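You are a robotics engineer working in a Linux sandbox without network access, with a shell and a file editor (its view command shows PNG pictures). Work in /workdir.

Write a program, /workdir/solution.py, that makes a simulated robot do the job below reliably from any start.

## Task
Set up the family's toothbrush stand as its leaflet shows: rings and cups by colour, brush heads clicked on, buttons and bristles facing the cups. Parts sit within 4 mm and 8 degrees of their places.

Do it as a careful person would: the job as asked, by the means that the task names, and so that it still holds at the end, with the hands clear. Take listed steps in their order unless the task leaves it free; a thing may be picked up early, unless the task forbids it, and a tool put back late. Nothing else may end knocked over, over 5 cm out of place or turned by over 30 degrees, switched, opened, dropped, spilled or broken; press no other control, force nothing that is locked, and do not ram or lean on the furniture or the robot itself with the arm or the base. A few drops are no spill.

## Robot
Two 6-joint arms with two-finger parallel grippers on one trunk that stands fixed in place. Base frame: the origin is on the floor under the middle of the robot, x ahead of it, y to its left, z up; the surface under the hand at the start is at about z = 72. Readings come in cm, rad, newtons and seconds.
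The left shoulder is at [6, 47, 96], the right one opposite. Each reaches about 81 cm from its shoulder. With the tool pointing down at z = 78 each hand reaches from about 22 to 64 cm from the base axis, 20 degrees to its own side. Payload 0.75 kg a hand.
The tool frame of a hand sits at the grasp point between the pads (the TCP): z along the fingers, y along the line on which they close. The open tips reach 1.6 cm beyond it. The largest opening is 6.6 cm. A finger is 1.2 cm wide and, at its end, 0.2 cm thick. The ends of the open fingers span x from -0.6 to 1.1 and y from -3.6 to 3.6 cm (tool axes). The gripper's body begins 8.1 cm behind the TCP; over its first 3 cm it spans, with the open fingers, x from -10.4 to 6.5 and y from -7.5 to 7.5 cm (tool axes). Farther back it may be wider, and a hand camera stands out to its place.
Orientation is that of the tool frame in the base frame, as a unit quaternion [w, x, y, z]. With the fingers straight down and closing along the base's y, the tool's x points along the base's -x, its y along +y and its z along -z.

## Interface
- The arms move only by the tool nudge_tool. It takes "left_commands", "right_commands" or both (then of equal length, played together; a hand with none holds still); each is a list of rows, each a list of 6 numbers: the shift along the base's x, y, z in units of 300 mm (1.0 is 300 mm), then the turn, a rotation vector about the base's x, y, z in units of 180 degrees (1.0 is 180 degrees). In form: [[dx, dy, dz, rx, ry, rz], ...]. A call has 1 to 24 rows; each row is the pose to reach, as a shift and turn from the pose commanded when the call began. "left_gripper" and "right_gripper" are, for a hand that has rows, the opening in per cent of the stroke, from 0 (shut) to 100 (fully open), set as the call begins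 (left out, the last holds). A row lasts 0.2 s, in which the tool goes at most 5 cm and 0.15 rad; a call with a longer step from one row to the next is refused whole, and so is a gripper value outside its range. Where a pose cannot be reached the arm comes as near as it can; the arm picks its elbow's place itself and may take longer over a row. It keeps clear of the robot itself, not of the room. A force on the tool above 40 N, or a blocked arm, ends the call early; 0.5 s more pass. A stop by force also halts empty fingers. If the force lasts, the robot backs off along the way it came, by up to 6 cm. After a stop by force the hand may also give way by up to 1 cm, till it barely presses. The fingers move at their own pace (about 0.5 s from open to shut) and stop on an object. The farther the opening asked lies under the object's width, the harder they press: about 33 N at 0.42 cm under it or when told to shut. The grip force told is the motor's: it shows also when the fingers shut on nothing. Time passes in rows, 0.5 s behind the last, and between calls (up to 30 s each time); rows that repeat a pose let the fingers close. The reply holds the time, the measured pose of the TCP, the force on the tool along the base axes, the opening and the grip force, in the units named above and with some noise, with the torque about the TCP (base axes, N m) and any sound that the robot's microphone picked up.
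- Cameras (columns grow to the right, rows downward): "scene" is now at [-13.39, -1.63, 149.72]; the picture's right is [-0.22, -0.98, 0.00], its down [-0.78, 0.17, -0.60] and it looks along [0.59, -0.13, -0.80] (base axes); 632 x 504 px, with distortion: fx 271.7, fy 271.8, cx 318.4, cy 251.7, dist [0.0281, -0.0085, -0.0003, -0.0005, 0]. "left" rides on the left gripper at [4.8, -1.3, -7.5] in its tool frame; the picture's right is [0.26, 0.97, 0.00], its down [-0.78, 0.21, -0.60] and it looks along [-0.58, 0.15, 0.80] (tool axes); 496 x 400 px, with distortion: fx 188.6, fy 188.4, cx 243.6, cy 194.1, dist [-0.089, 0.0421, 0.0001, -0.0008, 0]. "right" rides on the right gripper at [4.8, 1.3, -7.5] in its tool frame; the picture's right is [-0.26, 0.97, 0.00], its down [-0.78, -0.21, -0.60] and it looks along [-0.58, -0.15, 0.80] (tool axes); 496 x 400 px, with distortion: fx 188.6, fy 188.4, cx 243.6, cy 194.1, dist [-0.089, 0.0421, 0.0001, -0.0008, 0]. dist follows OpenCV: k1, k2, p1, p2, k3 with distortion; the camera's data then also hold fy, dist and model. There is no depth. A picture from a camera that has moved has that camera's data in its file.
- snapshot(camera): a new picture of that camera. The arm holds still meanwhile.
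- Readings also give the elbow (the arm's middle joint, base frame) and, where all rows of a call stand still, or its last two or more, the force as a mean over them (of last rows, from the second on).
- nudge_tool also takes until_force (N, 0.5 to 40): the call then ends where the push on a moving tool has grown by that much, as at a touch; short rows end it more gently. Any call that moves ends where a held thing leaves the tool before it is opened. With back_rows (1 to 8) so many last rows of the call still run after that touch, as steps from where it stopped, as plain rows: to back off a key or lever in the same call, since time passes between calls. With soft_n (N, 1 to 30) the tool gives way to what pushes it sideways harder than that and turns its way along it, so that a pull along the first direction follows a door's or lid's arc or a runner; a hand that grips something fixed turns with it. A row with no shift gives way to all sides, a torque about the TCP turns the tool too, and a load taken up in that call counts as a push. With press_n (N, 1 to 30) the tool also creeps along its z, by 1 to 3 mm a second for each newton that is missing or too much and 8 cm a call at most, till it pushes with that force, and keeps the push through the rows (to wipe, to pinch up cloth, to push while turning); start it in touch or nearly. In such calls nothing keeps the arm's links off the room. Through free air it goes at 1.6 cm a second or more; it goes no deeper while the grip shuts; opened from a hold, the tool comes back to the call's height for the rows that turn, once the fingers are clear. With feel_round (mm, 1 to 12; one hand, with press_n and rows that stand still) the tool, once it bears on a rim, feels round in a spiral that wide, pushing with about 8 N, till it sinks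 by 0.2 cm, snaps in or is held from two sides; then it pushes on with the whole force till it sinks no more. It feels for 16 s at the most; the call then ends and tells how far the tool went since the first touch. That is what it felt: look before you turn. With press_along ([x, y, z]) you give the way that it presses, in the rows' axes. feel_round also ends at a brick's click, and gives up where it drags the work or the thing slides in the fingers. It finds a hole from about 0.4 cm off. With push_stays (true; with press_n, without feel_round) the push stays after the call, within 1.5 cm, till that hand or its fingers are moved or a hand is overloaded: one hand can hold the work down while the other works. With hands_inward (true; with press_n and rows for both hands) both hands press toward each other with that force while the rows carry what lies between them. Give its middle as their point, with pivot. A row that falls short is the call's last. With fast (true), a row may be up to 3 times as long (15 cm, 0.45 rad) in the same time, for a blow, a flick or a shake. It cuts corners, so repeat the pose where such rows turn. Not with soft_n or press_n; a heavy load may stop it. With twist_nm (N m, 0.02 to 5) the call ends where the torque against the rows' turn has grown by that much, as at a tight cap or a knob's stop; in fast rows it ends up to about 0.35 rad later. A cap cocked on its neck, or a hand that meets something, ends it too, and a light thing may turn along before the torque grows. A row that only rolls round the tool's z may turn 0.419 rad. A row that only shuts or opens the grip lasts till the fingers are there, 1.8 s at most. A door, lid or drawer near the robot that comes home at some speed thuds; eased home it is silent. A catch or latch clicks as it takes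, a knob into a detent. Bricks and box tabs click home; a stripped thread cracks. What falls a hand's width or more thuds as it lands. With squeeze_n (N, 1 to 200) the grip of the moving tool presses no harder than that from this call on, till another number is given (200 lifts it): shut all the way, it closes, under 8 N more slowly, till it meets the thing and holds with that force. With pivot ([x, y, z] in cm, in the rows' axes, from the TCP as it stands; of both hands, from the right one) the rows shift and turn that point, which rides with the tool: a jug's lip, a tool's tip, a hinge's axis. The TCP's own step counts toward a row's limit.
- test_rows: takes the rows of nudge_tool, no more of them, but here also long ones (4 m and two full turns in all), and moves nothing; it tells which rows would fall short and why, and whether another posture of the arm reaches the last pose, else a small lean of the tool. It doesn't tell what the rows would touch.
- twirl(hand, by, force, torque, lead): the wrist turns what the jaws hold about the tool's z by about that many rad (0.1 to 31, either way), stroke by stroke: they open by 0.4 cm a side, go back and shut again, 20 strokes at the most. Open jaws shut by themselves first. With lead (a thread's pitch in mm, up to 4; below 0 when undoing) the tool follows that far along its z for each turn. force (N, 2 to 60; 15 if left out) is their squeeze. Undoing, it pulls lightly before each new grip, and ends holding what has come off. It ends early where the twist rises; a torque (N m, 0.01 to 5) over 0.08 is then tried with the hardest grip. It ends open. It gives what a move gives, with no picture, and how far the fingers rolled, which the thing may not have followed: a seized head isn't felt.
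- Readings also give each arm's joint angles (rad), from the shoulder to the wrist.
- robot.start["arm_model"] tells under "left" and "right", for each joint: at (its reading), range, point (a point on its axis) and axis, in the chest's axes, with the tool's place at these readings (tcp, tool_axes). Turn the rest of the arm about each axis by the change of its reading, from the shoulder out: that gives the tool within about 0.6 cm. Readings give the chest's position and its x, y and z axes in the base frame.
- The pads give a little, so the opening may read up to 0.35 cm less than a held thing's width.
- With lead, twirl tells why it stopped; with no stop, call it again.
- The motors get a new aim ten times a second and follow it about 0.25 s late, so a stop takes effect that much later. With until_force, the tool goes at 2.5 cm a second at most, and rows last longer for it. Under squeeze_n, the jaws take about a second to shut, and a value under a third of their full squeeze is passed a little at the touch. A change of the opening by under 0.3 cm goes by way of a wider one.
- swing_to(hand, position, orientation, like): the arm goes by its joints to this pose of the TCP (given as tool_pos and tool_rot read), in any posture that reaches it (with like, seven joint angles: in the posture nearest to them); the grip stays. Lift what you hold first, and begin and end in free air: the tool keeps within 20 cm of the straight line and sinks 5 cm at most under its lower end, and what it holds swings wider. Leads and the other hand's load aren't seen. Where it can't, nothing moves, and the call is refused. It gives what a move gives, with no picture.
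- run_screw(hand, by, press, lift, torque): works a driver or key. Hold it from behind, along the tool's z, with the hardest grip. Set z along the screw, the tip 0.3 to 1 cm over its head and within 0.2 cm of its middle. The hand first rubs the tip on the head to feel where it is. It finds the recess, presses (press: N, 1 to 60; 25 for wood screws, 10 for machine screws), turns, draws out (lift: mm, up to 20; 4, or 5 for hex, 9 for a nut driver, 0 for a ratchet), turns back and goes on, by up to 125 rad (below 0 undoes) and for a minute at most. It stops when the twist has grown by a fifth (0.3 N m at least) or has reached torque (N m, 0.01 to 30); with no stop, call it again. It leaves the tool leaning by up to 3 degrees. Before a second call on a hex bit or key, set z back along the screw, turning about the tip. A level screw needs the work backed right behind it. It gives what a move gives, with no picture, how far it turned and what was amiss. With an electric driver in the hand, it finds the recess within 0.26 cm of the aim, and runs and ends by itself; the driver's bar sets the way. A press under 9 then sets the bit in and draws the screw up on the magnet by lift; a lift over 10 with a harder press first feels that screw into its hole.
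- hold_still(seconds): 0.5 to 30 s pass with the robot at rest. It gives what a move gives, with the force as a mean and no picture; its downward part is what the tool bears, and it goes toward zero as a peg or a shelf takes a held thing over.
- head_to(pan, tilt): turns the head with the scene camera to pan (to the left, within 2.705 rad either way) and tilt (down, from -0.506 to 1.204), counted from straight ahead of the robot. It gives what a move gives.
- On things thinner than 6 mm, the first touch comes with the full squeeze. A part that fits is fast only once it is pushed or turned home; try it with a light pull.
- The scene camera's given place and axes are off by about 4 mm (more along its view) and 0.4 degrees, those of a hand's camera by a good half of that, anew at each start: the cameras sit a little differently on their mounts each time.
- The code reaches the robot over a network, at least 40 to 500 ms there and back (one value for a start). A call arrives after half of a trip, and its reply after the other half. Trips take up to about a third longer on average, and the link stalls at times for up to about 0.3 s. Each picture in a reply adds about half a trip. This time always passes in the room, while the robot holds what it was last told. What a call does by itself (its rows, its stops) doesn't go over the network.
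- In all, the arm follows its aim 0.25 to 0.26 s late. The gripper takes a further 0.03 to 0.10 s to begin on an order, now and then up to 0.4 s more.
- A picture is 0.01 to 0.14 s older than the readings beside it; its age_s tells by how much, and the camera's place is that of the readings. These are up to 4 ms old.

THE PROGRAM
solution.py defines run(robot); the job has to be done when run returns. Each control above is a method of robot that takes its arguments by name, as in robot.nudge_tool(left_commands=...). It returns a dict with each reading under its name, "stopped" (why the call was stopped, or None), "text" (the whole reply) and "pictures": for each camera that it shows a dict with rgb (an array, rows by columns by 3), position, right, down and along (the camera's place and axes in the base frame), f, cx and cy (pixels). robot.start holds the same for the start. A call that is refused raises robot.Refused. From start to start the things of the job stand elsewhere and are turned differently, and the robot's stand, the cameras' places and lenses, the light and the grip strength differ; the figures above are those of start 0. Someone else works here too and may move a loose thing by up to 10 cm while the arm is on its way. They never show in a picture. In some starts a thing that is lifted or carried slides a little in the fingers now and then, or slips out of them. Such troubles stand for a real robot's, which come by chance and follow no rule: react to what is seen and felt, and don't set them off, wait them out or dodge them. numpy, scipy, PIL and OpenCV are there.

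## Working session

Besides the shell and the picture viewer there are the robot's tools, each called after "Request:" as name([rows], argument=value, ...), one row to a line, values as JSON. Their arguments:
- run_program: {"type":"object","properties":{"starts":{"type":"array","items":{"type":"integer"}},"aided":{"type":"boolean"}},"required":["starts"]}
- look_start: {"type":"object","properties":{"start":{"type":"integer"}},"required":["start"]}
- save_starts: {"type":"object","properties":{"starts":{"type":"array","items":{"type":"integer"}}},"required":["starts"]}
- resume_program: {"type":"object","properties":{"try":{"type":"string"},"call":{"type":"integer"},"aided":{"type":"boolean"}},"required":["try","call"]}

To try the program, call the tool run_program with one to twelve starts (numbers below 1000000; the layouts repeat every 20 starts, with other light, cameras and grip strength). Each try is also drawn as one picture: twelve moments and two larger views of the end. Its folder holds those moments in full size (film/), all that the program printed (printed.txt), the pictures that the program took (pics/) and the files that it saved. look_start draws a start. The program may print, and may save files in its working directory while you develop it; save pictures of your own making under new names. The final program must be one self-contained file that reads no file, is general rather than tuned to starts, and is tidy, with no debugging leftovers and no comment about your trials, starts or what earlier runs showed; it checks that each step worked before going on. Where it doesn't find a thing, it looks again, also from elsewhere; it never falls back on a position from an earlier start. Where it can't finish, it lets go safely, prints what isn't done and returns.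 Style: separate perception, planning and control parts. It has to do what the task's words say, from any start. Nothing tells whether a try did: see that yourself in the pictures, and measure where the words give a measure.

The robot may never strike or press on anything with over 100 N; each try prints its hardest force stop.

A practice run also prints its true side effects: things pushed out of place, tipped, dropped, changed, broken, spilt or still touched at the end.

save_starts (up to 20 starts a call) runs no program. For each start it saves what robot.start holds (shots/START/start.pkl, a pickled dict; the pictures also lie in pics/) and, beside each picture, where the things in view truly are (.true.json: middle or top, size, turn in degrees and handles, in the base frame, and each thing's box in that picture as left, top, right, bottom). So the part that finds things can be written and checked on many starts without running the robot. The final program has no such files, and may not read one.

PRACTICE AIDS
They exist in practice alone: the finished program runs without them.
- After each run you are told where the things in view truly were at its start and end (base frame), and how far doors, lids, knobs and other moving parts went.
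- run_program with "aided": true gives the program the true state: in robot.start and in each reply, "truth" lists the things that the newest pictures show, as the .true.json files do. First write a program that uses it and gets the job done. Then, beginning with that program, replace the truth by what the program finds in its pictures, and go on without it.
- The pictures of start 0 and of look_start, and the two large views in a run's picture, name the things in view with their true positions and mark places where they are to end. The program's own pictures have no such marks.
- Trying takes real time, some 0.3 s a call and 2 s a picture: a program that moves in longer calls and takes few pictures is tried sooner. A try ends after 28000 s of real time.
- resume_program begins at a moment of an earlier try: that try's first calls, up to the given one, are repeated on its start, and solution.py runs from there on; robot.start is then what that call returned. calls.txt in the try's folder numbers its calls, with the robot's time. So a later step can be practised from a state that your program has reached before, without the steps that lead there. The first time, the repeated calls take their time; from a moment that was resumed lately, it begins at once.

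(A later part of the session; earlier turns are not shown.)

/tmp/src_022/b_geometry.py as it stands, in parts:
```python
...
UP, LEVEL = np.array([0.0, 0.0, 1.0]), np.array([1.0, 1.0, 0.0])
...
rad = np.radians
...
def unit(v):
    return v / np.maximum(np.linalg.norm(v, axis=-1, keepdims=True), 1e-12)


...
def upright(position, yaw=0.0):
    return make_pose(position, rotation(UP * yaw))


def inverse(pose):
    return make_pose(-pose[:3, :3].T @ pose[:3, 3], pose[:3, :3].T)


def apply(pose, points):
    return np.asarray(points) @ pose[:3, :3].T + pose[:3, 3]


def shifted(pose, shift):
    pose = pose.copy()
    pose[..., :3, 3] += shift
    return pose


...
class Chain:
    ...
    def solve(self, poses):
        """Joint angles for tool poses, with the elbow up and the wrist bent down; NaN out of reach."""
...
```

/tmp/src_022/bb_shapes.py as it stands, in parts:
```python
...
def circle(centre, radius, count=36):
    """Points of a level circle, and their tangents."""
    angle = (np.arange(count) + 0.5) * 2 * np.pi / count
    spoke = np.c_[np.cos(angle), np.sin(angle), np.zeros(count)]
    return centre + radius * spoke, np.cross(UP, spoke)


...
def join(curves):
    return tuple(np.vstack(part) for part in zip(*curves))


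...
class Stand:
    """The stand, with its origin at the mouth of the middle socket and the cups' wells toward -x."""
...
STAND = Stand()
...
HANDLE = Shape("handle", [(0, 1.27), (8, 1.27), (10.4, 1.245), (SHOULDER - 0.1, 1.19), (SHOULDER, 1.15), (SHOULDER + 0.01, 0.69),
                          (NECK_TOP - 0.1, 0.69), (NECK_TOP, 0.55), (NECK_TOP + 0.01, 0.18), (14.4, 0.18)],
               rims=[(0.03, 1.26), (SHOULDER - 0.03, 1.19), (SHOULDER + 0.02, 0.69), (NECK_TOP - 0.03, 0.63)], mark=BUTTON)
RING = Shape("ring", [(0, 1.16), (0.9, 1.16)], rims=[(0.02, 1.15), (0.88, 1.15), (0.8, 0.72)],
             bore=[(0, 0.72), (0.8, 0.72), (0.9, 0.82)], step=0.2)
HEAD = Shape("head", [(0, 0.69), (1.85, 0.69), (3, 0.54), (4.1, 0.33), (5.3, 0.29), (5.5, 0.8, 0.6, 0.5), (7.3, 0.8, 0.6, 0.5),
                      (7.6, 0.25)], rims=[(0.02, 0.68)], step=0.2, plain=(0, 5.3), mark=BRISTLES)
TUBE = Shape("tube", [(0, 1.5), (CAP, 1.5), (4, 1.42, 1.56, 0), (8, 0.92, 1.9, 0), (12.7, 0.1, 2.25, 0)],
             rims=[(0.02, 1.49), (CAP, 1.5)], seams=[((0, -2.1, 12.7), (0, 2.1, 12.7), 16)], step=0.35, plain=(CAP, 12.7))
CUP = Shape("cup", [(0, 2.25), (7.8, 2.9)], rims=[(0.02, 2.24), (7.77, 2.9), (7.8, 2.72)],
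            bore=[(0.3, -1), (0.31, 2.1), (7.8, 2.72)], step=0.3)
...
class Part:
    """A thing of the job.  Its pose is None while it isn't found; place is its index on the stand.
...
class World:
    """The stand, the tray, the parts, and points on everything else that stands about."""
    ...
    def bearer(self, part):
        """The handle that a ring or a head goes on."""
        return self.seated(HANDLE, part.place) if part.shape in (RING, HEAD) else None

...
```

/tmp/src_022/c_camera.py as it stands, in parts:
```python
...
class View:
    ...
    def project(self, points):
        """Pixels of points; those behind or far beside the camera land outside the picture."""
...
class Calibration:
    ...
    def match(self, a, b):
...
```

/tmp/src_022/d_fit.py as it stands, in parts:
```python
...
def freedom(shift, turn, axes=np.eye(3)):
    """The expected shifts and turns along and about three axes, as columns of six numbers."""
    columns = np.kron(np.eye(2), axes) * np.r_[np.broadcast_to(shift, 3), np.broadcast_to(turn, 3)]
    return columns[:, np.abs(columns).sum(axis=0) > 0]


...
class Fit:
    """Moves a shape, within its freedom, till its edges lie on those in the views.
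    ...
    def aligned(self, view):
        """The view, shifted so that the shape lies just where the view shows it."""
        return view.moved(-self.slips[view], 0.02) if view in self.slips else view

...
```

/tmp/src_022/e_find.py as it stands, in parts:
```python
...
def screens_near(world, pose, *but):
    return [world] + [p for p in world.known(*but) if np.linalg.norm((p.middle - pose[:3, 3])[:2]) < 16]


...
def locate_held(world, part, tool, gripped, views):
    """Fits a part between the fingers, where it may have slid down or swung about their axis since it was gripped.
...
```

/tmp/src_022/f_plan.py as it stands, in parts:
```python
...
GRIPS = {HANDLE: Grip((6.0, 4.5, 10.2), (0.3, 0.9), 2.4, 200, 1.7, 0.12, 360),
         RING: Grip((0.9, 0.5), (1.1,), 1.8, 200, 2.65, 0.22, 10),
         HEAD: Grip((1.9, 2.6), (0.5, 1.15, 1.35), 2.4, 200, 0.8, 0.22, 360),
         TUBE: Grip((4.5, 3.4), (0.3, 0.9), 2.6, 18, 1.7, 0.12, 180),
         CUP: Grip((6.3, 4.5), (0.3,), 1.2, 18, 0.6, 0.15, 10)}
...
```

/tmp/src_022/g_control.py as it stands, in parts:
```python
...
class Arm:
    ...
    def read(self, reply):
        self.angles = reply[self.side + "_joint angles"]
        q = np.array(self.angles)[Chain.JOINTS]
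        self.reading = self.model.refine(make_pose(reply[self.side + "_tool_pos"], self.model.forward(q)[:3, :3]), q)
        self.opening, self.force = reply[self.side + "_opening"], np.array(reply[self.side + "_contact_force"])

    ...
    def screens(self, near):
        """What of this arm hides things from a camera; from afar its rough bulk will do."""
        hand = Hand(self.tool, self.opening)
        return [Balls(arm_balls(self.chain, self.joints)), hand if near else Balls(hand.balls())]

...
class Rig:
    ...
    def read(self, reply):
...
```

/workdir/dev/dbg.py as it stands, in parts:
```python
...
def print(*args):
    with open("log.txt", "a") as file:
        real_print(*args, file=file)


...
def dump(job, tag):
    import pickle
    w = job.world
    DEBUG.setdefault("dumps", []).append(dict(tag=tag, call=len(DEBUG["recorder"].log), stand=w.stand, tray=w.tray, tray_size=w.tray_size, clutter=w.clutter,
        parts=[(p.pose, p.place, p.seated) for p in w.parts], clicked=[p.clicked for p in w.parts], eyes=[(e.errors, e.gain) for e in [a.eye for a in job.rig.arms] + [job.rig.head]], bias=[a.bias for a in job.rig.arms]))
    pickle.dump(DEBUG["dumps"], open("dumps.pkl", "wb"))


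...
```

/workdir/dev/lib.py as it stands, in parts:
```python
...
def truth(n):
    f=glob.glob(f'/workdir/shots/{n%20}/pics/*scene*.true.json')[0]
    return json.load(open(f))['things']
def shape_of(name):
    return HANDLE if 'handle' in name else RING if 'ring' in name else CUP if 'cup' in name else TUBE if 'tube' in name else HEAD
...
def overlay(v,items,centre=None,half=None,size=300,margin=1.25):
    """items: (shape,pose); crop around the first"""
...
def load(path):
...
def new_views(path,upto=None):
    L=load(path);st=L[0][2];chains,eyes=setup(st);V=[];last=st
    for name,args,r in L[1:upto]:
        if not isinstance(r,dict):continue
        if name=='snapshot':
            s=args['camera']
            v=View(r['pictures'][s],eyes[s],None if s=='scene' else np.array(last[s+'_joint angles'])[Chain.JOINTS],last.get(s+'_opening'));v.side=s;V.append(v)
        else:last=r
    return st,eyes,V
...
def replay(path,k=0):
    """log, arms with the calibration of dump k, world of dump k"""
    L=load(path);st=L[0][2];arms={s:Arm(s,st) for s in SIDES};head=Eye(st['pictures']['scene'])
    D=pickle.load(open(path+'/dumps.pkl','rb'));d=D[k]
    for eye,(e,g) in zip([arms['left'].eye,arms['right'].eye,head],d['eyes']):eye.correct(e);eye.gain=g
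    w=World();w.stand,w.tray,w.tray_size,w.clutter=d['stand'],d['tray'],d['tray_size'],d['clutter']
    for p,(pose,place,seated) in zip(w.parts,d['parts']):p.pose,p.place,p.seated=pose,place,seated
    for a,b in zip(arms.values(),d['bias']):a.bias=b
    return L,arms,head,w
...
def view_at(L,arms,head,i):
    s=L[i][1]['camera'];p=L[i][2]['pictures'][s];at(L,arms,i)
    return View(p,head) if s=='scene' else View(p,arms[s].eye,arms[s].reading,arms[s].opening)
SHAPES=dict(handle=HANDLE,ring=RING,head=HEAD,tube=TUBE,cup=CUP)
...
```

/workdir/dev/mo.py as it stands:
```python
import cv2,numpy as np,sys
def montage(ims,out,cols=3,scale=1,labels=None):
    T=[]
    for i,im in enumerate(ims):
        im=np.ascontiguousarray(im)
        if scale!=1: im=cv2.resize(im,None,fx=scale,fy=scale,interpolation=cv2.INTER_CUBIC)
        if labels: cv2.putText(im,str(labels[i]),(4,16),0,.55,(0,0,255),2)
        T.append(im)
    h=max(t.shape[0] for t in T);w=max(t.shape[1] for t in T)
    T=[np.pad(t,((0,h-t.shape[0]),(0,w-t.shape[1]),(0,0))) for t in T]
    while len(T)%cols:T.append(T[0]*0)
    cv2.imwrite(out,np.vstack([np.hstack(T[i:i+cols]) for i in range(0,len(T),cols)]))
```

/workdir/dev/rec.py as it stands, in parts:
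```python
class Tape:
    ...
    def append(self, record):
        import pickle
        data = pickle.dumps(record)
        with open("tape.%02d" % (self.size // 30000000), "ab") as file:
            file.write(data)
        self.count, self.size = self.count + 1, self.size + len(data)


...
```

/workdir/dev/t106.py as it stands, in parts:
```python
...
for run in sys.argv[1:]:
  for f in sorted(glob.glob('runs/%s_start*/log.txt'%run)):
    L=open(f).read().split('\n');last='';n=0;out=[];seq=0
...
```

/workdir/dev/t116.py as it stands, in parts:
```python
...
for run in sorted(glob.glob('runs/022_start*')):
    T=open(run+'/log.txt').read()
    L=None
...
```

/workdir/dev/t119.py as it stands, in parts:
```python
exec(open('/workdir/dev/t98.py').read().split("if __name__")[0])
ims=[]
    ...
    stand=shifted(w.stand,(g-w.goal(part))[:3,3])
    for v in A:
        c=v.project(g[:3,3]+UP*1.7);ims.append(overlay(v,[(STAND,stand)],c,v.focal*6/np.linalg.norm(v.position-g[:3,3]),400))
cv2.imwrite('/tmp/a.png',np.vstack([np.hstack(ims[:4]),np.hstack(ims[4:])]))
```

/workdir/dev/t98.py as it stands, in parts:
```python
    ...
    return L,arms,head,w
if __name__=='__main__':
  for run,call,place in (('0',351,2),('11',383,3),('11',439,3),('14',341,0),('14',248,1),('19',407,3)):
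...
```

View /tmp/a.png

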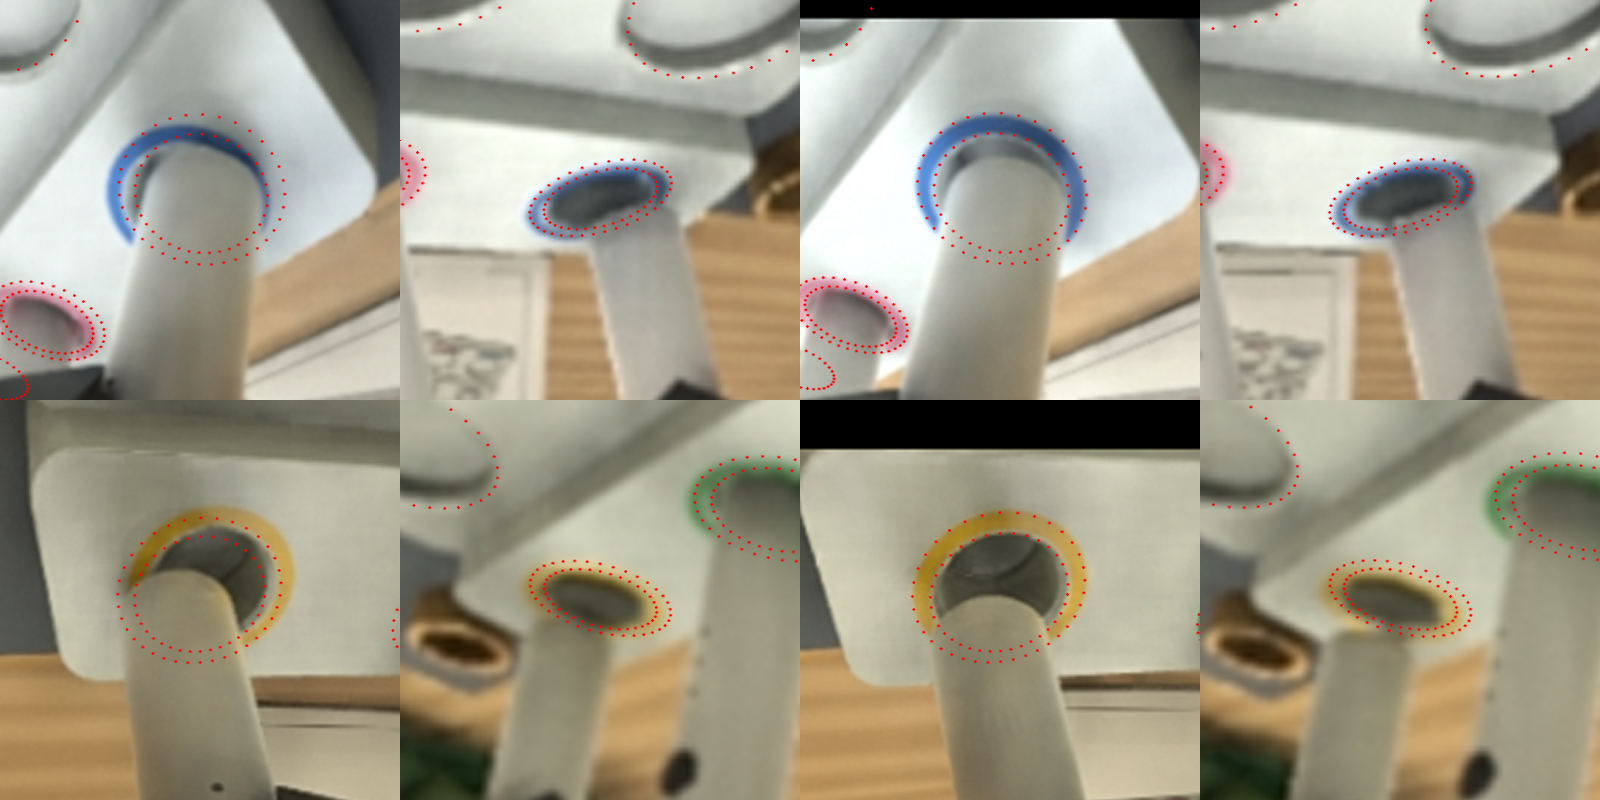

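```bash
cd /workdir; export OMP_NUM_THREADS=1 OPENBLAS_NUM_THREADS=1; sed -n 125,140p src/d_fit.py; grep -n "def patient_fit" -A16 src/d_fit.py; cat > dev/t120.py <<'E'
# collects all hovers of a run into /tmp/hov_*.pkl
exec(open('/workdir/dev/t98.py').read().split("if __name__")[0])
import re
for run in sorted(glob.glob('runs/%s_start*'%sys.argv[1]))[int(sys.argv[2])::2]:
    T=open(run+'/log.txt').read();L,arms,head,w0=replay(run,0);D=pickle.load(open(run+'/dumps.pkl','rb'));out=[]
    cur=None
    for l in T.split('\n'):
        m=re.match(r'(?:(\w+) )?(handle|ring|head|tube|cup) (\d) (left|right) (final|staged)',l)
        if m:cur=m.groups();first=int(l.split()[-1]);n=0
        if l.startswith('   hover'):
            call=int(l.split()[-1]);idx=[i for i in range(call-2,call) if L[i][0]=='snapshot']
            if L[idx[0]][1]['camera']!=cur[3]:idx=idx[1:]
            d=[d for d in D if d['call']<=first][-1]
            V=[view_at(L,arms,head,i) for i in idx]
            for v in V[1:]:v.doubt=.25
            for v,i in zip(V,idx):v.screens=[sc for o in arms.values() if o.side!=L[i][1]['camera'] for sc in o.screens(True)]
            truth_=sum((L[i][2]['truth'] for i in idx),[])
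            for v in V:v.jpg=cv2.imencode('.png',v.rgb)[1];v.rgb=None
            out.append(dict(run=run[-3:],call=call,n=n,what=cur,views=V,dump=d,truth=truth_,line=l));n+=1
    pickle.dump(out,open('/tmp/hov_%s.pkl'%run[-3:],'wb'));print(run,len(out),flush=True)
E
(python3 dev/t120.py 022 0 & python3 dev/t120.py 022 1; wait); ls -la /tmp/hov_*; python3 - <<'E'
exec(open('/workdir/dev/lib.py').read())
o=pickle.load(open('/tmp/hov_100.pkl','rb'));print(o[0]['truth'][0],len(o[0]['truth']))
E
```

```text
                weight = weight / 0.6 ** 2
                own = np.linalg.inv(np.eye(4) + trace.nuisance.T @ (trace.nuisance * weight[:, None]))
                shared = trace.rows.T @ (trace.nuisance * weight[:, None])
                pull = trace.nuisance.T @ (place * weight)
                hessian += trace.rows.T @ (trace.rows * weight[:, None]) - shared @ own @ shared.T
                gradient += trace.rows.T @ (place * weight) - shared @ own @ pull
                parts.append((own, shared, pull))
            step = np.linalg.solve(hessian, gradient)
            slips = [own @ (pull - shared.T @ step) for own, shared, pull in parts]
        self.hessian, self.count = hessian, sum(t.count for t in self.traces)
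        self.support = float(np.concatenate(self.merits).mean())
        self.slips = {t.view: slip[:3] * t.view.doubt for t, slip in zip(self.traces, slips)}
        return step


def patient_fit(shape, pose, views, columns, **options):
140:def patient_fit(shape, pose, views, columns, **options):
141-    """A fit within the expected freedom or, where that does poorly, within a much wider one."""
142-    fit = Fit(shape, pose, views, columns, **options)
143-    wide = Fit(shape, pose, views, 3 * columns, **options) if fit.support < 0.45 else fit
144-    return wide if wide.support > fit.support + 0.05 else fit
145-
146-
147-def bearing_of(view, pose):
148-    """How far to the side of a part's front a camera is."""
149-    eye = apply(inverse(pose), view.position)
150-    return np.arctan2(eye[1], eye[0])
151-
152-
153-def turn_to_mark(shape, pose, views, screens=(), reach=np.pi):
154-    """Turns a pose about its axis till the shape's mark lies as in the views; also gives how well it does.
155-
156-    The views that face the mark tell the turn most finely, and count most.
runs/022_start103 33
runs/022_start100 40
runs/022_start105 24
runs/022_start104 39
runs/022_start109 25
runs/022_start108 27
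runs/022_start114 36
runs/022_start111 34
runs/022_start119 63
runs/022_start115 53
-rw-r--r-- 1 agent agent 24218788 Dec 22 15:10 /tmp/hov_100.pkl
-rw-r--r-- 1 agent agent 19811430 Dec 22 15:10 /tmp/hov_103.pkl
-rw-r--r-- 1 agent agent 23153490 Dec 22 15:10 /tmp/hov_104.pkl
-rw-r--r-- 1 agent agent 14714411 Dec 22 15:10 /tmp/hov_105.pkl
-rw-r--r-- 1 agent agent 15805154 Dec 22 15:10 /tmp/hov_108.pkl
-rw-r--r-- 1 agent agent 15114358 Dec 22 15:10 /tmp/hov_109.pkl
-rw-r--r-- 1 agent agent 20507456 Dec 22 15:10 /tmp/hov_111.pkl
-rw-r--r-- 1 agent agent 21404279 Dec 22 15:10 /tmp/hov_114.pkl
-rw-r--r-- 1 agent agent 31819149 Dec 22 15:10 /tmp/hov_115.pkl
-rw-r--r-- 1 agent agent 37048880 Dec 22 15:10 /tmp/hov_119.pkl
{'name': 'toothbrush handle', 'centre': [57.6, 6.6, 84.1], 'size': [2.6, 2.6, 14.4], 'yaw': -89.0, 'tilt': 2, 'foot_top_z': [76.8, 91.3]} 32
```

```bash
cd /workdir; export OMP_NUM_THREADS=1 OPENBLAS_NUM_THREADS=1; cat > dev/t121.py <<'E'
exec(open('/workdir/dev/lib.py').read())
real_print=print
def print(*a,**k):pass
old_goal=locate_goal
if 'sighted' in globals():
    exec(open('/tmp/src_022/e_find.py').read().split('def locate_goal')[1].split('def locate_seated')[0].join(['def old_goal','']))
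else: exec(open('/workdir/dev/new_goal.py').read())
kinds=sys.argv[1].split(',');rows=[]
for f in sorted(glob.glob('/tmp/hov_*.pkl'))[int(sys.argv[2])::2]:
  for h in pickle.load(open(f,'rb')):
    col,kind,place,side,_=h['what'];place=int(place)
    if kind not in kinds or len(h['views'])<2:continue
    V=h['views'];d=h['dump']
    for v in V:v.rgb=cv2.imdecode(v.jpg,1)
    w=World();w.stand,w.tray,w.tray_size,w.clutter=d['stand'],d['tray'],d['tray_size'],d['clutter']
    for p,(pose,pl,seated) in zip(w.parts,d['parts']):p.pose,p.place,p.seated=pose,pl,seated
    sh=SHAPES[kind];part=Part(sh,col or 'pale',place=place);g=w.goal(part)
    n=int(h['run']);t0=[t['centre'] for t in truth(n) if 'handle' in t['name']][0]
    tg=np.array([t0[0]-.4-(6.2 if sh is CUP else 0),t0[1]-21+(0 if sh is TUBE else [12.3,5.15,-5.2,-12.3][place]),{HANDLE:73.5,TUBE:73.5,CUP:73.5,RING:85.3,HEAD:87.1}[sh]])
    T=[t for t in h['truth'] if shape_of(t['name']) is sh]
    t=min(T,key=lambda t:np.linalg.norm(t['centre']-tg-sh.middle-UP*2.5))
    if np.linalg.norm(t['centre']-tg-sh.middle-UP*2)>3:continue
    if sh in(RING,HEAD):
        H=min((t for t in h['truth'] if 'handle' in t['name']),key=lambda t:np.linalg.norm((t['centre']-tg)[:2]));
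        if H['tilt']>0:continue
        tg[:2]=H['centre'][:2]
    rel=np.array(t['centre'])-tg
    if sh is HEAD:rel[0]+=.22
    tool=V[0].tool;part.pose=upright(g[:3,3]+rel-sh.middle,rad(t['yaw']-90));w.parts.append(part)
    loc=apply(inverse(tool),part.pose[:3,3]+UP*np.clip(tool[2,3]-part.pose[2,3]-.3,0,sh.height));part.pose=shifted(part.pose,-tool[:3,1]*loc[1]);start=part.pose
    out=[]
    for fn in (old_goal,locate_goal):
        part.pose=start;t1=time.time();goal,A,_=fn(w,part,V);dt=time.time()-t1
        fit,_=locate_held(w,part,tool,inverse(tool)@start,A)
        e=(apply(fit.pose,sh.middle)-goal[:3,3]-rel)*10;out+=[*e,fit.support,*((goal-g)[:3,3]*10)]
    rows.append((h['run'],h['call'],kind,place,h['n'],out))
pickle.dump(rows,open('/tmp/rows%s.pkl'%sys.argv[2],'wb'))
E
cat > dev/t122.py <<'E'
import pickle,numpy as np,sys
np.set_printoptions(precision=2,suppress=True,linewidth=170)
R=sum((pickle.load(open('/tmp/rows%d.pkl'%i,'rb')) for i in (0,1)),[])
for k in dict.fromkeys(r[2] for r in R):
    X=np.array([r[5] for r in R if r[2]==k]);print(k,len(X))
    for name,Y in (('old',X[:,:4]),('new',X[:,7:11])):
        a=np.hypot(*(Y[:,:2]-np.median(Y[:,:2],axis=0)).T);print(' ',name,'median',np.median(Y,axis=0),'sd',Y.std(0),'>2mm',(a>2).sum(),'>3mm',(a>3).sum())
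    if len(sys.argv)>1:
      for r in R:
        x=np.array(r[5])
        if r[2]==k and np.hypot(*x[7:9])>float(sys.argv[1]):print('   ',r[:5],x[:4],x[7:11],x[11:])
E
cat > dev/new_goal.py <<'E'
def near(self, point, reach):
    part = copy.copy(self)
    close = np.linalg.norm((self.creases[0] - point)[:, :2], axis=1) < reach
    part.creases = [each[close] for each in self.creases]
    return part
Stand.near=near

def sighted(shape, pose, view, point, screens):
    ray = unit(point - view.position)
    across = unit(np.cross(ray, UP))
    columns = freedom((0.3, 0.3, 0.1), 0, np.c_[across, np.cross(ray, across), ray])
    fit = Fit(shape, pose, [view.moved(np.zeros(3), 0.001)], columns, screens=screens)
    return (fit.pose - pose)[:3, 3], (np.eye(3) - np.outer(ray, ray)) * (fit.support > 0.25)

import os
REACH=eval(os.environ.get('REACH','{HANDLE:3,TUBE:7.5,CUP:5}'))
def locate_goal(world, part, views):
    handle, goal = world.bearer(part), world.goal(part)
    point, screens = goal[:3, 3], screens_near(world, goal, handle)
    if handle:
        shape, pose, columns = HANDLE, handle.pose, freedom(0.25, (0.008, 0.008, 0))
    else:
        shape, pose, columns = STAND.near(apply(inverse(world.stand), point), REACH[part.shape]), world.stand, freedom(0.25, 0)
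    sights = [(view, *sighted(shape, pose, view, point, screens)) for view in views]
    shift = np.linalg.solve(np.eye(3) / 0.25 ** 2 + sum(flat / view.doubt ** 2 for view, _, flat in sights),
                            sum(flat @ offset / view.doubt ** 2 for view, offset, flat in sights))
    moved = [view.moved(flat @ (shift - offset), view.doubt) for view, offset, flat in sights]
    fit = Fit(shape, shifted(pose, shift), moved, columns, screens=screens, search=False)
    if fit.support < 0.25:
        return goal, views, not handle or fit.support > 0.2 or fit.count < 60
    return world.goal(part, bearer=fit.pose), [fit.aligned(view) for view in moved], True
E
time (python3 dev/t121.py handle,ring,head,tube,cup 0 & python3 dev/t121.py handle,ring,head,tube,cup 1; wait); python3 dev/t122.py 2.5
```

```text
handle 141
  old median [-1.14  0.25 -0.96  0.47] sd [1.23 1.63 1.1  0.04] >2mm 52 >3mm 24
  new median [-0.35  0.02 -1.54  0.47] sd [0.93 1.01 0.78 0.04] >2mm 15 >3mm 5
    ('115', 167, 'handle', 2, 0) [-1.04  0.23 -1.31  0.48] [-1.79 -2.84 -0.23  0.49] [ 1.23  2.1  -0.11]
    ('115', 170, 'handle', 2, 1) [-1.28  0.22 -2.14  0.5 ] [-2.2  -2.03 -1.29  0.51] [1.12 1.74 0.14]
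    ('115', 185, 'handle', 2, 4) [-1.41  0.29 -1.4   0.47] [-1.65 -1.95 -0.4   0.48] [0.64 1.38 0.33]
    ('115', 193, 'handle', 2, 5) [-1.69  0.01 -1.81  0.49] [-1.85 -2.03 -1.03  0.5 ] [0.59 1.37 0.49]
    ('105', 63, 'handle', 1, 0) [-2.18  3.75 -0.64  0.46] [-2.9   4.26 -0.8   0.47] [ 1.18 -3.13 -0.54]
    ('105', 66, 'handle', 1, 1) [-2.4  -1.85 -3.38  0.46] [-3.    3.61 -0.37  0.47] [ 1.2  -3.57 -0.8 ]
    ('105', 69, 'handle', 1, 2) [-2.58  3.91 -0.15  0.46] [-2.95  3.53 -1.21  0.49] [ 0.91 -2.87 -0.32]
    ('105', 72, 'handle', 1, 3) [-2.11 -1.66 -2.48  0.48] [-2.31  2.26 -1.49  0.48] [ 0.67 -1.99  0.3 ]
    ('114', 113, 'handle', 2, 0) [-1.35  0.62  0.29  0.43] [-2.95 -1.64 -0.93  0.42] [0.2  0.64 0.65]
    ('114', 119, 'handle', 2, 2) [-1.35  0.46  0.88  0.47] [-3.03 -0.72 -0.58  0.47] [0.47 0.05 0.85]
ring 92
  old median [ 0.21 -0.03 -0.16  0.57] sd [1.01 0.62 1.15 0.06] >2mm 5 >3mm 3
  new median [ 0.34 -0.01 -0.19  0.58] sd [0.87 0.7  0.71 0.06] >2mm 4 >3mm 2
    ('100', 478, 'ring', 2, 0) [-0.2  -0.55  0.4   0.55] [ 2.71  1.37 -1.75  0.48] [-2.11 -0.54  0.35]
    ('104', 359, 'ring', 2, 2) [ 3.23  1.86 -0.74  0.51] [ 3.05  2.14 -1.01  0.54] [-4.52  1.14  0.91]
    ('104', 366, 'ring', 2, 3) [ 0.34  0.67 -0.56  0.52] [ 4.01  2.12 -1.63  0.47] [-4.38  1.41  0.86]
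    ('104', 416, 'ring', 0, 1) [ 2.41 -0.28 -1.91  0.5 ] [ 2.61 -0.29 -2.04  0.52] [-3.15  0.15  1.15]
head 58
  old median [ 0.71 -0.08 -0.45  0.64] sd [1.33 0.57 1.21 0.08] >2mm 6 >3mm 1
  new median [ 0.77 -0.01 -0.49  0.65] sd [1.27 0.58 1.05 0.09] >2mm 7 >3mm 1
    ('100', 708, 'head', 2, 0) [ 3.41  0.47 -0.78  0.68] [ 3.36  0.46 -0.79  0.68] [-0.79 -0.19 -0.65]
    ('100', 711, 'head', 2, 1) [ 3.43 -0.19 -0.24  0.72] [ 3.38 -0.2  -0.17  0.72] [-0.97 -0.29 -0.48]
    ('100', 720, 'head', 2, 2) [ 2.9   0.54 -0.38  0.73] [ 2.92  0.54 -0.36  0.73] [-0.88 -0.26 -0.79]
    ('108', 654, 'head', 3, 0) [ 3.4  -0.12 -1.49  0.49] [ 5.01 -0.01 -1.71  0.47] [-1.9   1.5  -1.26]
    ('108', 657, 'head', 3, 1) [ 5.18  0.69 -1.2   0.59] [ 2.75  0.53 -1.7   0.54] [-2.18  1.26 -0.57]
    ('111', 554, 'head', 1, 3) [ 2.61  0.42 -0.84  0.52] [ 2.68  0.42 -0.91  0.53] [-2.36  2.53 -0.79]
tube 21
  old median [-0.82 -0.34 -1.23  0.6 ] sd [0.67 0.91 0.79 0.04] >2mm 1 >3mm 0
  new median [-0.71 -0.29 -1.63  0.59] sd [0.99 1.35 0.86 0.04] >2mm 7 >3mm 0
    ('100', 943, 'tube', 0, 0) [-0.82 -0.72 -2.26  0.61] [-2.11 -2.42 -0.27  0.58] [-0.02  2.55 -0.39]
    ('104', 812, 'tube', 0, 0) [-2.22 -1.49 -1.78  0.54] [-2.18 -1.76 -0.75  0.56] [0.17 2.7  1.55]
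    ('111', 813, 'tube', 0, 2) [-0.39  0.63 -2.03  0.6 ] [-2.13 -1.64  0.14  0.61] [ 0.35  3.54 -0.07]
    ('114', 737, 'tube', 0, 0) [-0.86  0.01 -1.87  0.64] [-2.11 -1.4  -0.94  0.6 ] [-0.06  2.6   0.75]
    ('114', 743, 'tube', 0, 2) [-0.6  -0.35 -1.88  0.64] [-1.9  -1.69 -0.93  0.61] [0.11 2.33 0.74]
cup 44
  old median [ 0.87  0.26 -2.42  0.53] sd [0.94 0.86 0.85 0.05] >2mm 6 >3mm 0
  new median [ 0.61  0.22 -2.36  0.51] sd [0.61 0.87 1.01 0.05] >2mm 3 >3mm 0
    ('109', 1252, 'cup', 3, 0) [ 1.81  2.21 -2.52  0.49] [ 2.12 -1.49  0.13  0.49] [-0.41  3.31 -1.82]
real	1m5.985s
user	2m8.331s
sys	0m0.741s
```

```bash
cd /workdir; export OMP_NUM_THREADS=1 OPENBLAS_NUM_THREADS=1; python3 - <<'E'
s=open('dev/t121.py').read()
s=s.replace("kinds=sys.argv[1].split(',');rows=[]","kinds=list(SHAPES);rows=[];ims=[];want=sys.argv[1:]").replace("[int(sys.argv[2])::2]","").replace("    V=h['views'];d","    if '%s/%d'%(h['run'],h['call']) not in want:continue\n    V=h['views'];d")
s=s.replace("    rows.append","""    for v in A:
        c=v.project(goal[:3,3]+UP*GRIPS[sh].depth);B=w.bearer(part);ims.append(overlay(v,[(B.shape if B else STAND,shifted(B.pose if B else w.stand,(goal-g)[:3,3])),(sh,fit.pose)],c,v.focal*(3 if B else 4.5)/np.linalg.norm(v.position-g[:3,3]),400))
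    real_print(h['run'],h['call'],np.round(out,1))
    rows.append""")
s=s.replace("pickle.dump(rows,open('/tmp/rows%s.pkl'%sys.argv[2],'wb'))","ims+=[ims[0]*0]*(-len(ims)%4);cv2.imwrite('/tmp/a.png',np.vstack([np.hstack(ims[i:i+4]) for i in range(0,len(ims),4)]))")
open('dev/t123.py','w').write(s)
E
python3 dev/t123.py 115/167 105/63 114/113 100/943 104/366 108/654
```

```text
100 943 [-0.8 -0.7 -2.3  0.6 -1.3  1.1  1.6 -2.1 -2.4 -0.3  0.6 -0.   2.5 -0.4]
104 366 [ 0.3  0.7 -0.6  0.5 -0.4  1.6 -0.7  4.   2.1 -1.6  0.5 -4.4  1.4  0.9]
105 63 [-2.2  3.8 -0.6  0.5 -0.1 -2.7 -0.6 -2.9  4.3 -0.8  0.5  1.2 -3.1 -0.5]
108 654 [ 3.4 -0.1 -1.5  0.5 -2.   1.5 -1.1  5.  -0.  -1.7  0.5 -1.9  1.5 -1.3]
114 113 [-1.3  0.6  0.3  0.4 -1.4 -1.6 -0.2 -2.9 -1.6 -0.9  0.4  0.2  0.6  0.6]
115 167 [-1.   0.2 -1.3  0.5  0.3 -0.8  1.1 -1.8 -2.8 -0.2  0.5  1.2  2.1 -0.1]
```

View /tmp/a.png

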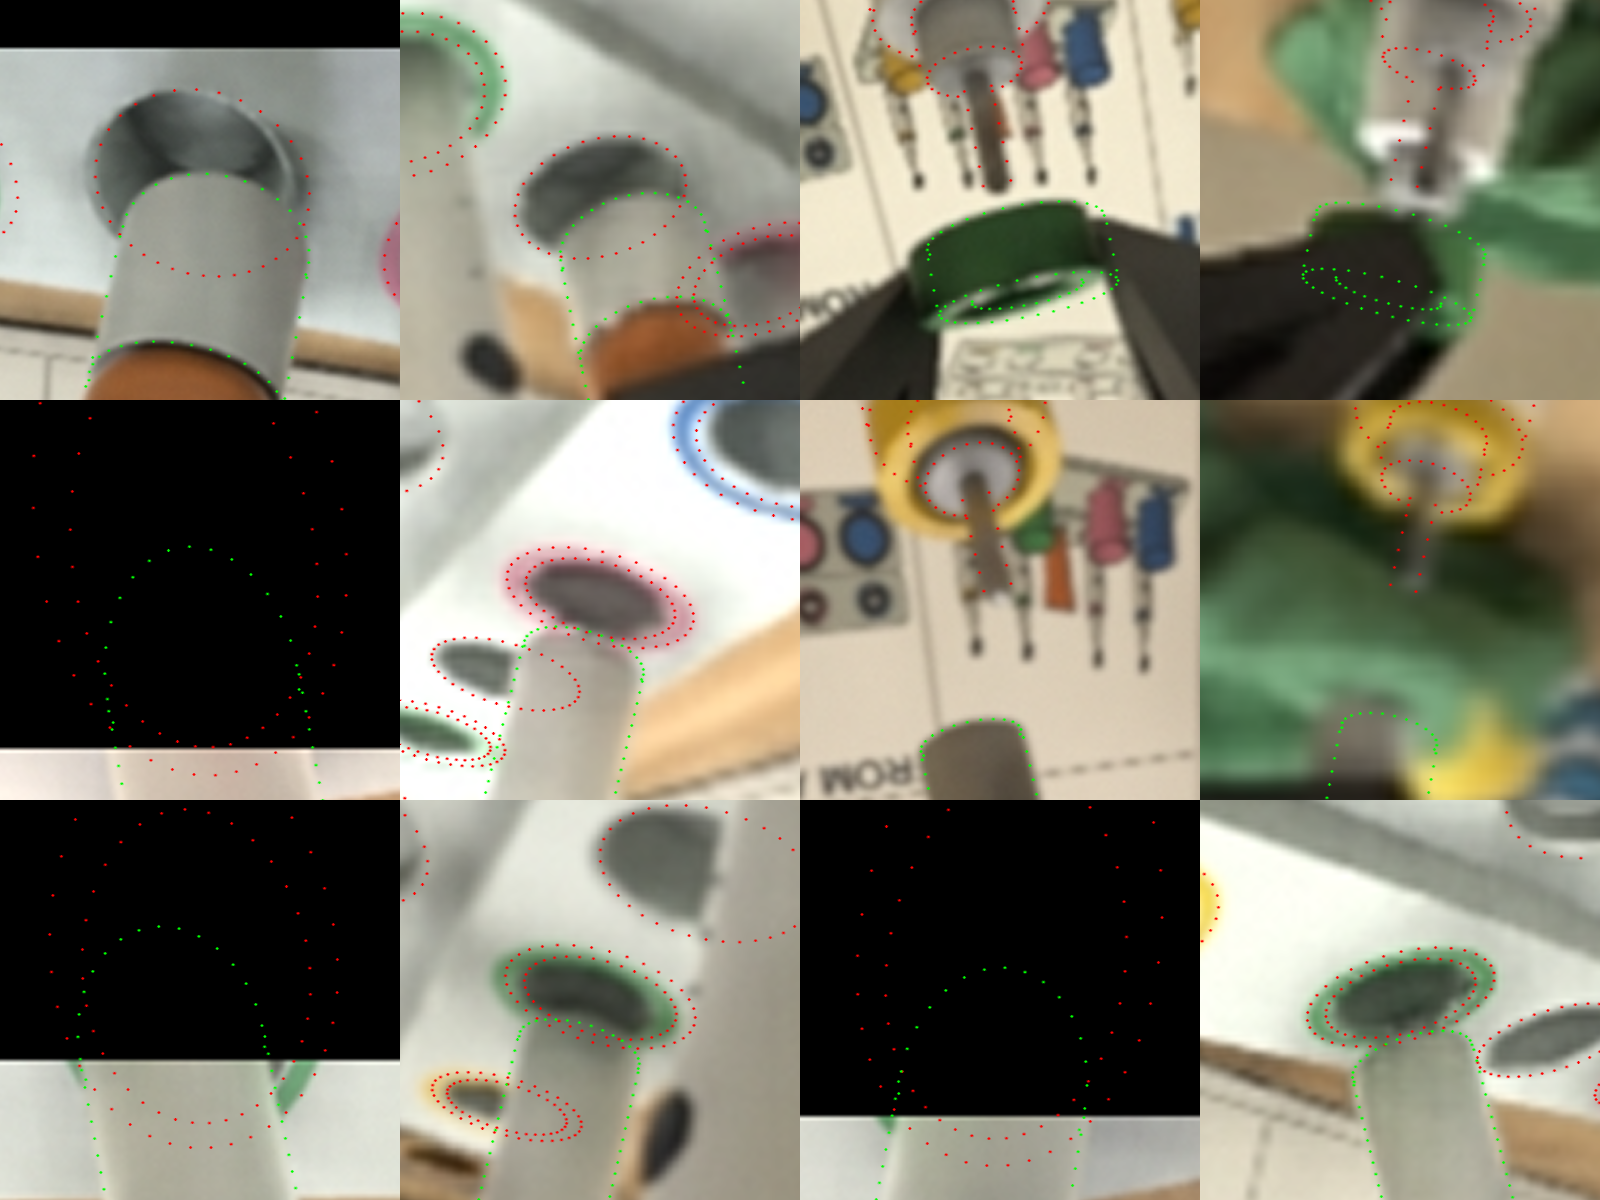

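```bash
cd /workdir; export OMP_NUM_THREADS=1 OPENBLAS_NUM_THREADS=1; cat > dev/new_goal.py <<'E'
def near(self, point, reach):
    part = copy.copy(self)
    close = np.linalg.norm((self.creases[0] - point)[:, :2], axis=1) < reach
    part.creases = [each[close] for each in self.creases]
    return part
Stand.near=near
import os
P=eval(os.environ.get('P','dict(n=40,m=.04,s=.3,d=.1)'))

def sighted(shape, pose, view, point, screens):
    ray = unit(point - view.position)
    across = unit(np.cross(ray, UP))
    columns = freedom((0.3, 0.3, 0.1), 0, np.c_[across, np.cross(ray, across), ray])
    near, far = (Fit(shape, pose, [view.moved(np.zeros(3), 0.001)], columns, screens=screens, search=search) for search in (False, True))
    fit = far if far.support > near.support + P['m'] else near
    sure = fit.count > P['n'] and fit.support > P['s']
    return (fit.pose - pose)[:3, 3] * sure, np.eye(3) - np.outer(ray, ray)

def locate_goal(world, part, views):
    handle, goal = world.bearer(part), world.goal(part)
    point, screens = goal[:3, 3], screens_near(world, goal, handle)
    if handle:
        shape, fit = HANDLE, Fit(HANDLE, handle.pose, views, freedom(0.25, (0.008, 0.008, 0)), screens=screens)
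    else:
        shape = STAND.near(apply(inverse(world.stand), point), 5 if part.shape is CUP else 3)
        fit = Fit(STAND, world.stand, views, freedom(0.25, (0, 0, 0.006)), pivot=point, screens=screens)
    if fit.support < 0.25:
        return goal, views, not handle or fit.support > 0.2 or fit.count < 60
    aligned=[fit.aligned(view) for view in views]
    if part.shape is TUBE:return world.goal(part, bearer=fit.pose),aligned,True
    sights = [(view, *sighted(shape, fit.pose, a, point, screens)) for view,a in zip(views,aligned)]
    shift = np.linalg.solve(np.eye(3) / 0.25 ** 2 + sum(flat / view.doubt ** 2 for view, _, flat in sights),
                            sum(flat @ offset / view.doubt ** 2 for view, offset, flat in sights))
    return shifted(world.goal(part, bearer=fit.pose),shift), [a.moved(flat @ (shift - offset), .02) for a,(view, offset, flat) in zip(aligned,sights)], True
E
python3 -c "
exec(open('/workdir/dev/lib.py').read());print(len(circle((0,0,0),1.57)[0]))"
time (python3 dev/t121.py handle,ring,head,cup 0 & python3 dev/t121.py handle,ring,head,cup 1; wait); python3 dev/t122.py 2.5
```

```text
36
handle 141
  old median [-1.14  0.25 -0.96  0.47] sd [1.23 1.63 1.1  0.04] >2mm 52 >3mm 24
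  new median [-0.05 -0.02 -2.36  0.47] sd [0.93 0.88 1.   0.05] >2mm 9 >3mm 3
    ('104', 69, 'handle', 1, 2) [-1.87 -0.4  -0.18  0.48] [-2.26 -1.45 -2.29  0.47] [1.02 1.75 0.17]
    ('108', 108, 'handle', 2, 1) [-1.03  3.38  2.07  0.37] [-0.25  3.11  1.32  0.37] [-0.63 -2.39 -0.82]
    ('105', 63, 'handle', 1, 0) [-2.18  3.75 -0.64  0.46] [-2.68  3.55 -1.63  0.48] [-0.46 -2.73 -0.05]
    ('105', 66, 'handle', 1, 1) [-2.4  -1.85 -3.38  0.46] [-1.7  -1.89 -3.64  0.46] [-0.13  1.91  2.32]
    ('105', 69, 'handle', 1, 2) [-2.58  3.91 -0.15  0.46] [-2.92  3.68 -1.08  0.5 ] [-0.48 -3.25 -0.95]
    ('114', 119, 'handle', 2, 2) [-1.35  0.46  0.88  0.47] [-2.96  0.09  0.95  0.44] [-1.58 -1.19 -0.43]
ring 92
  old median [ 0.21 -0.03 -0.16  0.57] sd [1.01 0.62 1.15 0.06] >2mm 5 >3mm 3
  new median [ 0.14 -0.    0.05  0.57] sd [0.97 0.65 1.03 0.06] >2mm 6 >3mm 3
    ('104', 353, 'ring', 2, 0) [ 3.96  0.36 -1.34  0.48] [ 3.44  0.38 -1.31  0.47] [-3.48  1.33  0.52]
    ('104', 369, 'ring', 2, 4) [ 5.35  0.21 -2.6   0.43] [ 3.64  1.18 -2.48  0.39] [-3.52  1.39  0.4 ]
    ('104', 372, 'ring', 2, 5) [ 0.58  1.15 -0.39  0.56] [ 4.19  1.05 -2.21  0.47] [-3.38  1.28  0.54]
    ('105', 549, 'ring', 2, 2) [ 0.95  0.38 -5.63  0.5 ] [ 2.43  0.91 -3.13  0.44] [-5.5  -0.18  0.23]
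head 58
  old median [ 0.71 -0.08 -0.45  0.64] sd [1.33 0.57 1.21 0.08] >2mm 6 >3mm 1
  new median [ 0.81 -0.07 -0.61  0.64] sd [1.43 0.55 1.11 0.08] >2mm 7 >3mm 2
    ('100', 708, 'head', 2, 0) [ 3.41  0.47 -0.78  0.68] [ 3.51  0.5  -0.86  0.68] [-0.9  -0.22 -0.57]
    ('100', 711, 'head', 2, 1) [ 3.43 -0.19 -0.24  0.72] [ 3.46 -0.18 -0.24  0.71] [-1.02 -0.31 -0.44]
    ('100', 720, 'head', 2, 2) [ 2.9   0.54 -0.38  0.73] [ 3.01  0.56 -0.42  0.73] [-0.97 -0.28 -0.72]
    ('108', 654, 'head', 3, 0) [ 3.4  -0.12 -1.49  0.49] [ 5.    0.09 -2.21  0.48] [-3.15  1.31 -0.35]
    ('108', 657, 'head', 3, 1) [ 5.18  0.69 -1.2   0.59] [ 5.71  0.79 -1.65  0.58] [-2.25  1.23 -0.58]
    ('111', 554, 'head', 1, 3) [ 2.61  0.42 -0.84  0.52] [ 2.56  0.41 -0.86  0.52] [-2.4   2.53 -0.69]
    ('119', 766, 'head', 1, 1) [ 1.92 -0.06 -1.03  0.48] [ 2.97  0.06 -4.41  0.55] [-0.58  2.    0.84]
cup 44
  old median [ 0.87  0.26 -2.42  0.53] sd [0.94 0.86 0.85 0.05] >2mm 6 >3mm 0
  new median [ 0.64  0.15 -2.17  0.51] sd [0.91 0.91 0.7  0.06] >2mm 6 >3mm 0
    ('104', 1030, 'cup', 0, 0) [-0.24 -0.2  -2.13  0.33] [ 1.72 -2.44 -1.31  0.25] [ 0.73 -0.09  0.78]
    ('109', 1150, 'cup', 2, 0) [ 3.27 -0.77 -3.23  0.49] [ 3.43 -0.64 -3.35  0.48] [-1.03  1.27  1.34]
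    ('109', 1252, 'cup', 3, 0) [ 1.81  2.21 -2.52  0.49] [ 1.81  2.21 -2.52  0.49] [0. 0. 0.]
    ('109', 1255, 'cup', 3, 1) [ 1.77 -1.68  0.17  0.47] [ 2.82 -0.63 -2.61  0.49] [-1.48  2.54 -0.12]
    ('114', 893, 'cup', 0, 1) [ 2.86  1.34 -3.22  0.54] [ 2.59  1.87 -2.73  0.54] [-0.66 -0.79  2.21]
real	1m7.198s
user	2m7.568s
sys	0m0.929s
```

```bash
cd /workdir; export OMP_NUM_THREADS=1 OPENBLAS_NUM_THREADS=1; python3 - <<'E'
exec(open('/workdir/dev/lib.py').read())
for s,rng,y in ((100,range(176,235),13.3),(119,range(282,344),-6.3)):
    L=load('runs/022_start%d'%s);out=[]
    for i in rng:
        r=L[i][2]
        if L[i][0]!='nudge_tool':continue
        t=min((t for t in r['truth'] if 'handle' in t['name']),key=lambda t:abs(t['centre'][1]-y))
        if t['foot_top_z'][0]<75.5:out.append((i,t['foot_top_z'][0],t['centre'][0],t['centre'][1],t['tilt']))
    print(out)
E
grep -h "^   again" runs/022_start1{00,19,05}/log.txt | head -20
```

```text
[(179, 75.2, 57.1, 13.3, 2), (190, 75.4, 57.1, 13.6, 2), (191, 75.4, 57.2, 13.3, 3), (202, 75.2, 57.0, 13.3, 1), (203, 75.2, 57.1, 13.3, 1), (214, 75.4, 56.8, 13.6, 1), (215, 75.2, 56.8, 13.5, 2), (223, 75.3, 57.0, 13.1, 1), (224, 75.3, 57.1, 13.1, 1)]
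[(297, 75.4, 57.3, -6.5, 3), (326, 75.3, 57.7, -6.0, 4), (341, 75.2, 56.9, -6.4, 1)]
   again [ 3.1 -1.3 14.5] [ 0.2 -0.3  4.4]
   again [ 2.7 -3.4 19. ] [-7.4  4.1 12.7]
   again [ 2.4 -1.1 15.6] [-0.7  2.4  5.8]
   again [ 1.9 -1.1 16.2] [-1.5  0.9  4.4]
   again [ 2.5 -1.5 16.8] [-4.5  4.4  8.6]
   again [1.8 2.6 6.2] [0.4 0.8 3.1]
   again [-0.9 -1.5  9.6] [0.4 0.4 3. ]
   again [ 1.8 -2.2 15. ] [-0.7 -0.3  3.6]
   again [ 2.3 -1.8 15.9] [-7.   4.1  8.4]
   again [ 1.2  0.7 14.3] [-6.8  6.5  7.5]
   again [ 5.2  2.  18.5] [-5.7 -5.2  9.4]
   again [ 4.6  2.  20. ] [-1.8 -2.9  8.2]
   again [ 3.3  1.3 20.2] [-4.  -4.2 10.5]
   again [ 1.7  2.2 14.6] [-2.8 -1.6  3.4]
   again [ 4.9  2.1 19.2] [-5.4 -5.   5.9]
   again [ 3.7  2.9 19.2] [-5.4 -5.6  7.3]
   again [-1.1  4.4 12.3] [-2.9 -2.7  2.5]
   again [1.3 0.2 2.5] [-0.1  0.8  2.1]
   again [ 2.7 -0.8  4.2] [0.6 0.5 1.7]
   again [ 0.8 -1.3 10.9] [-3.6  3.1  1.4]
```

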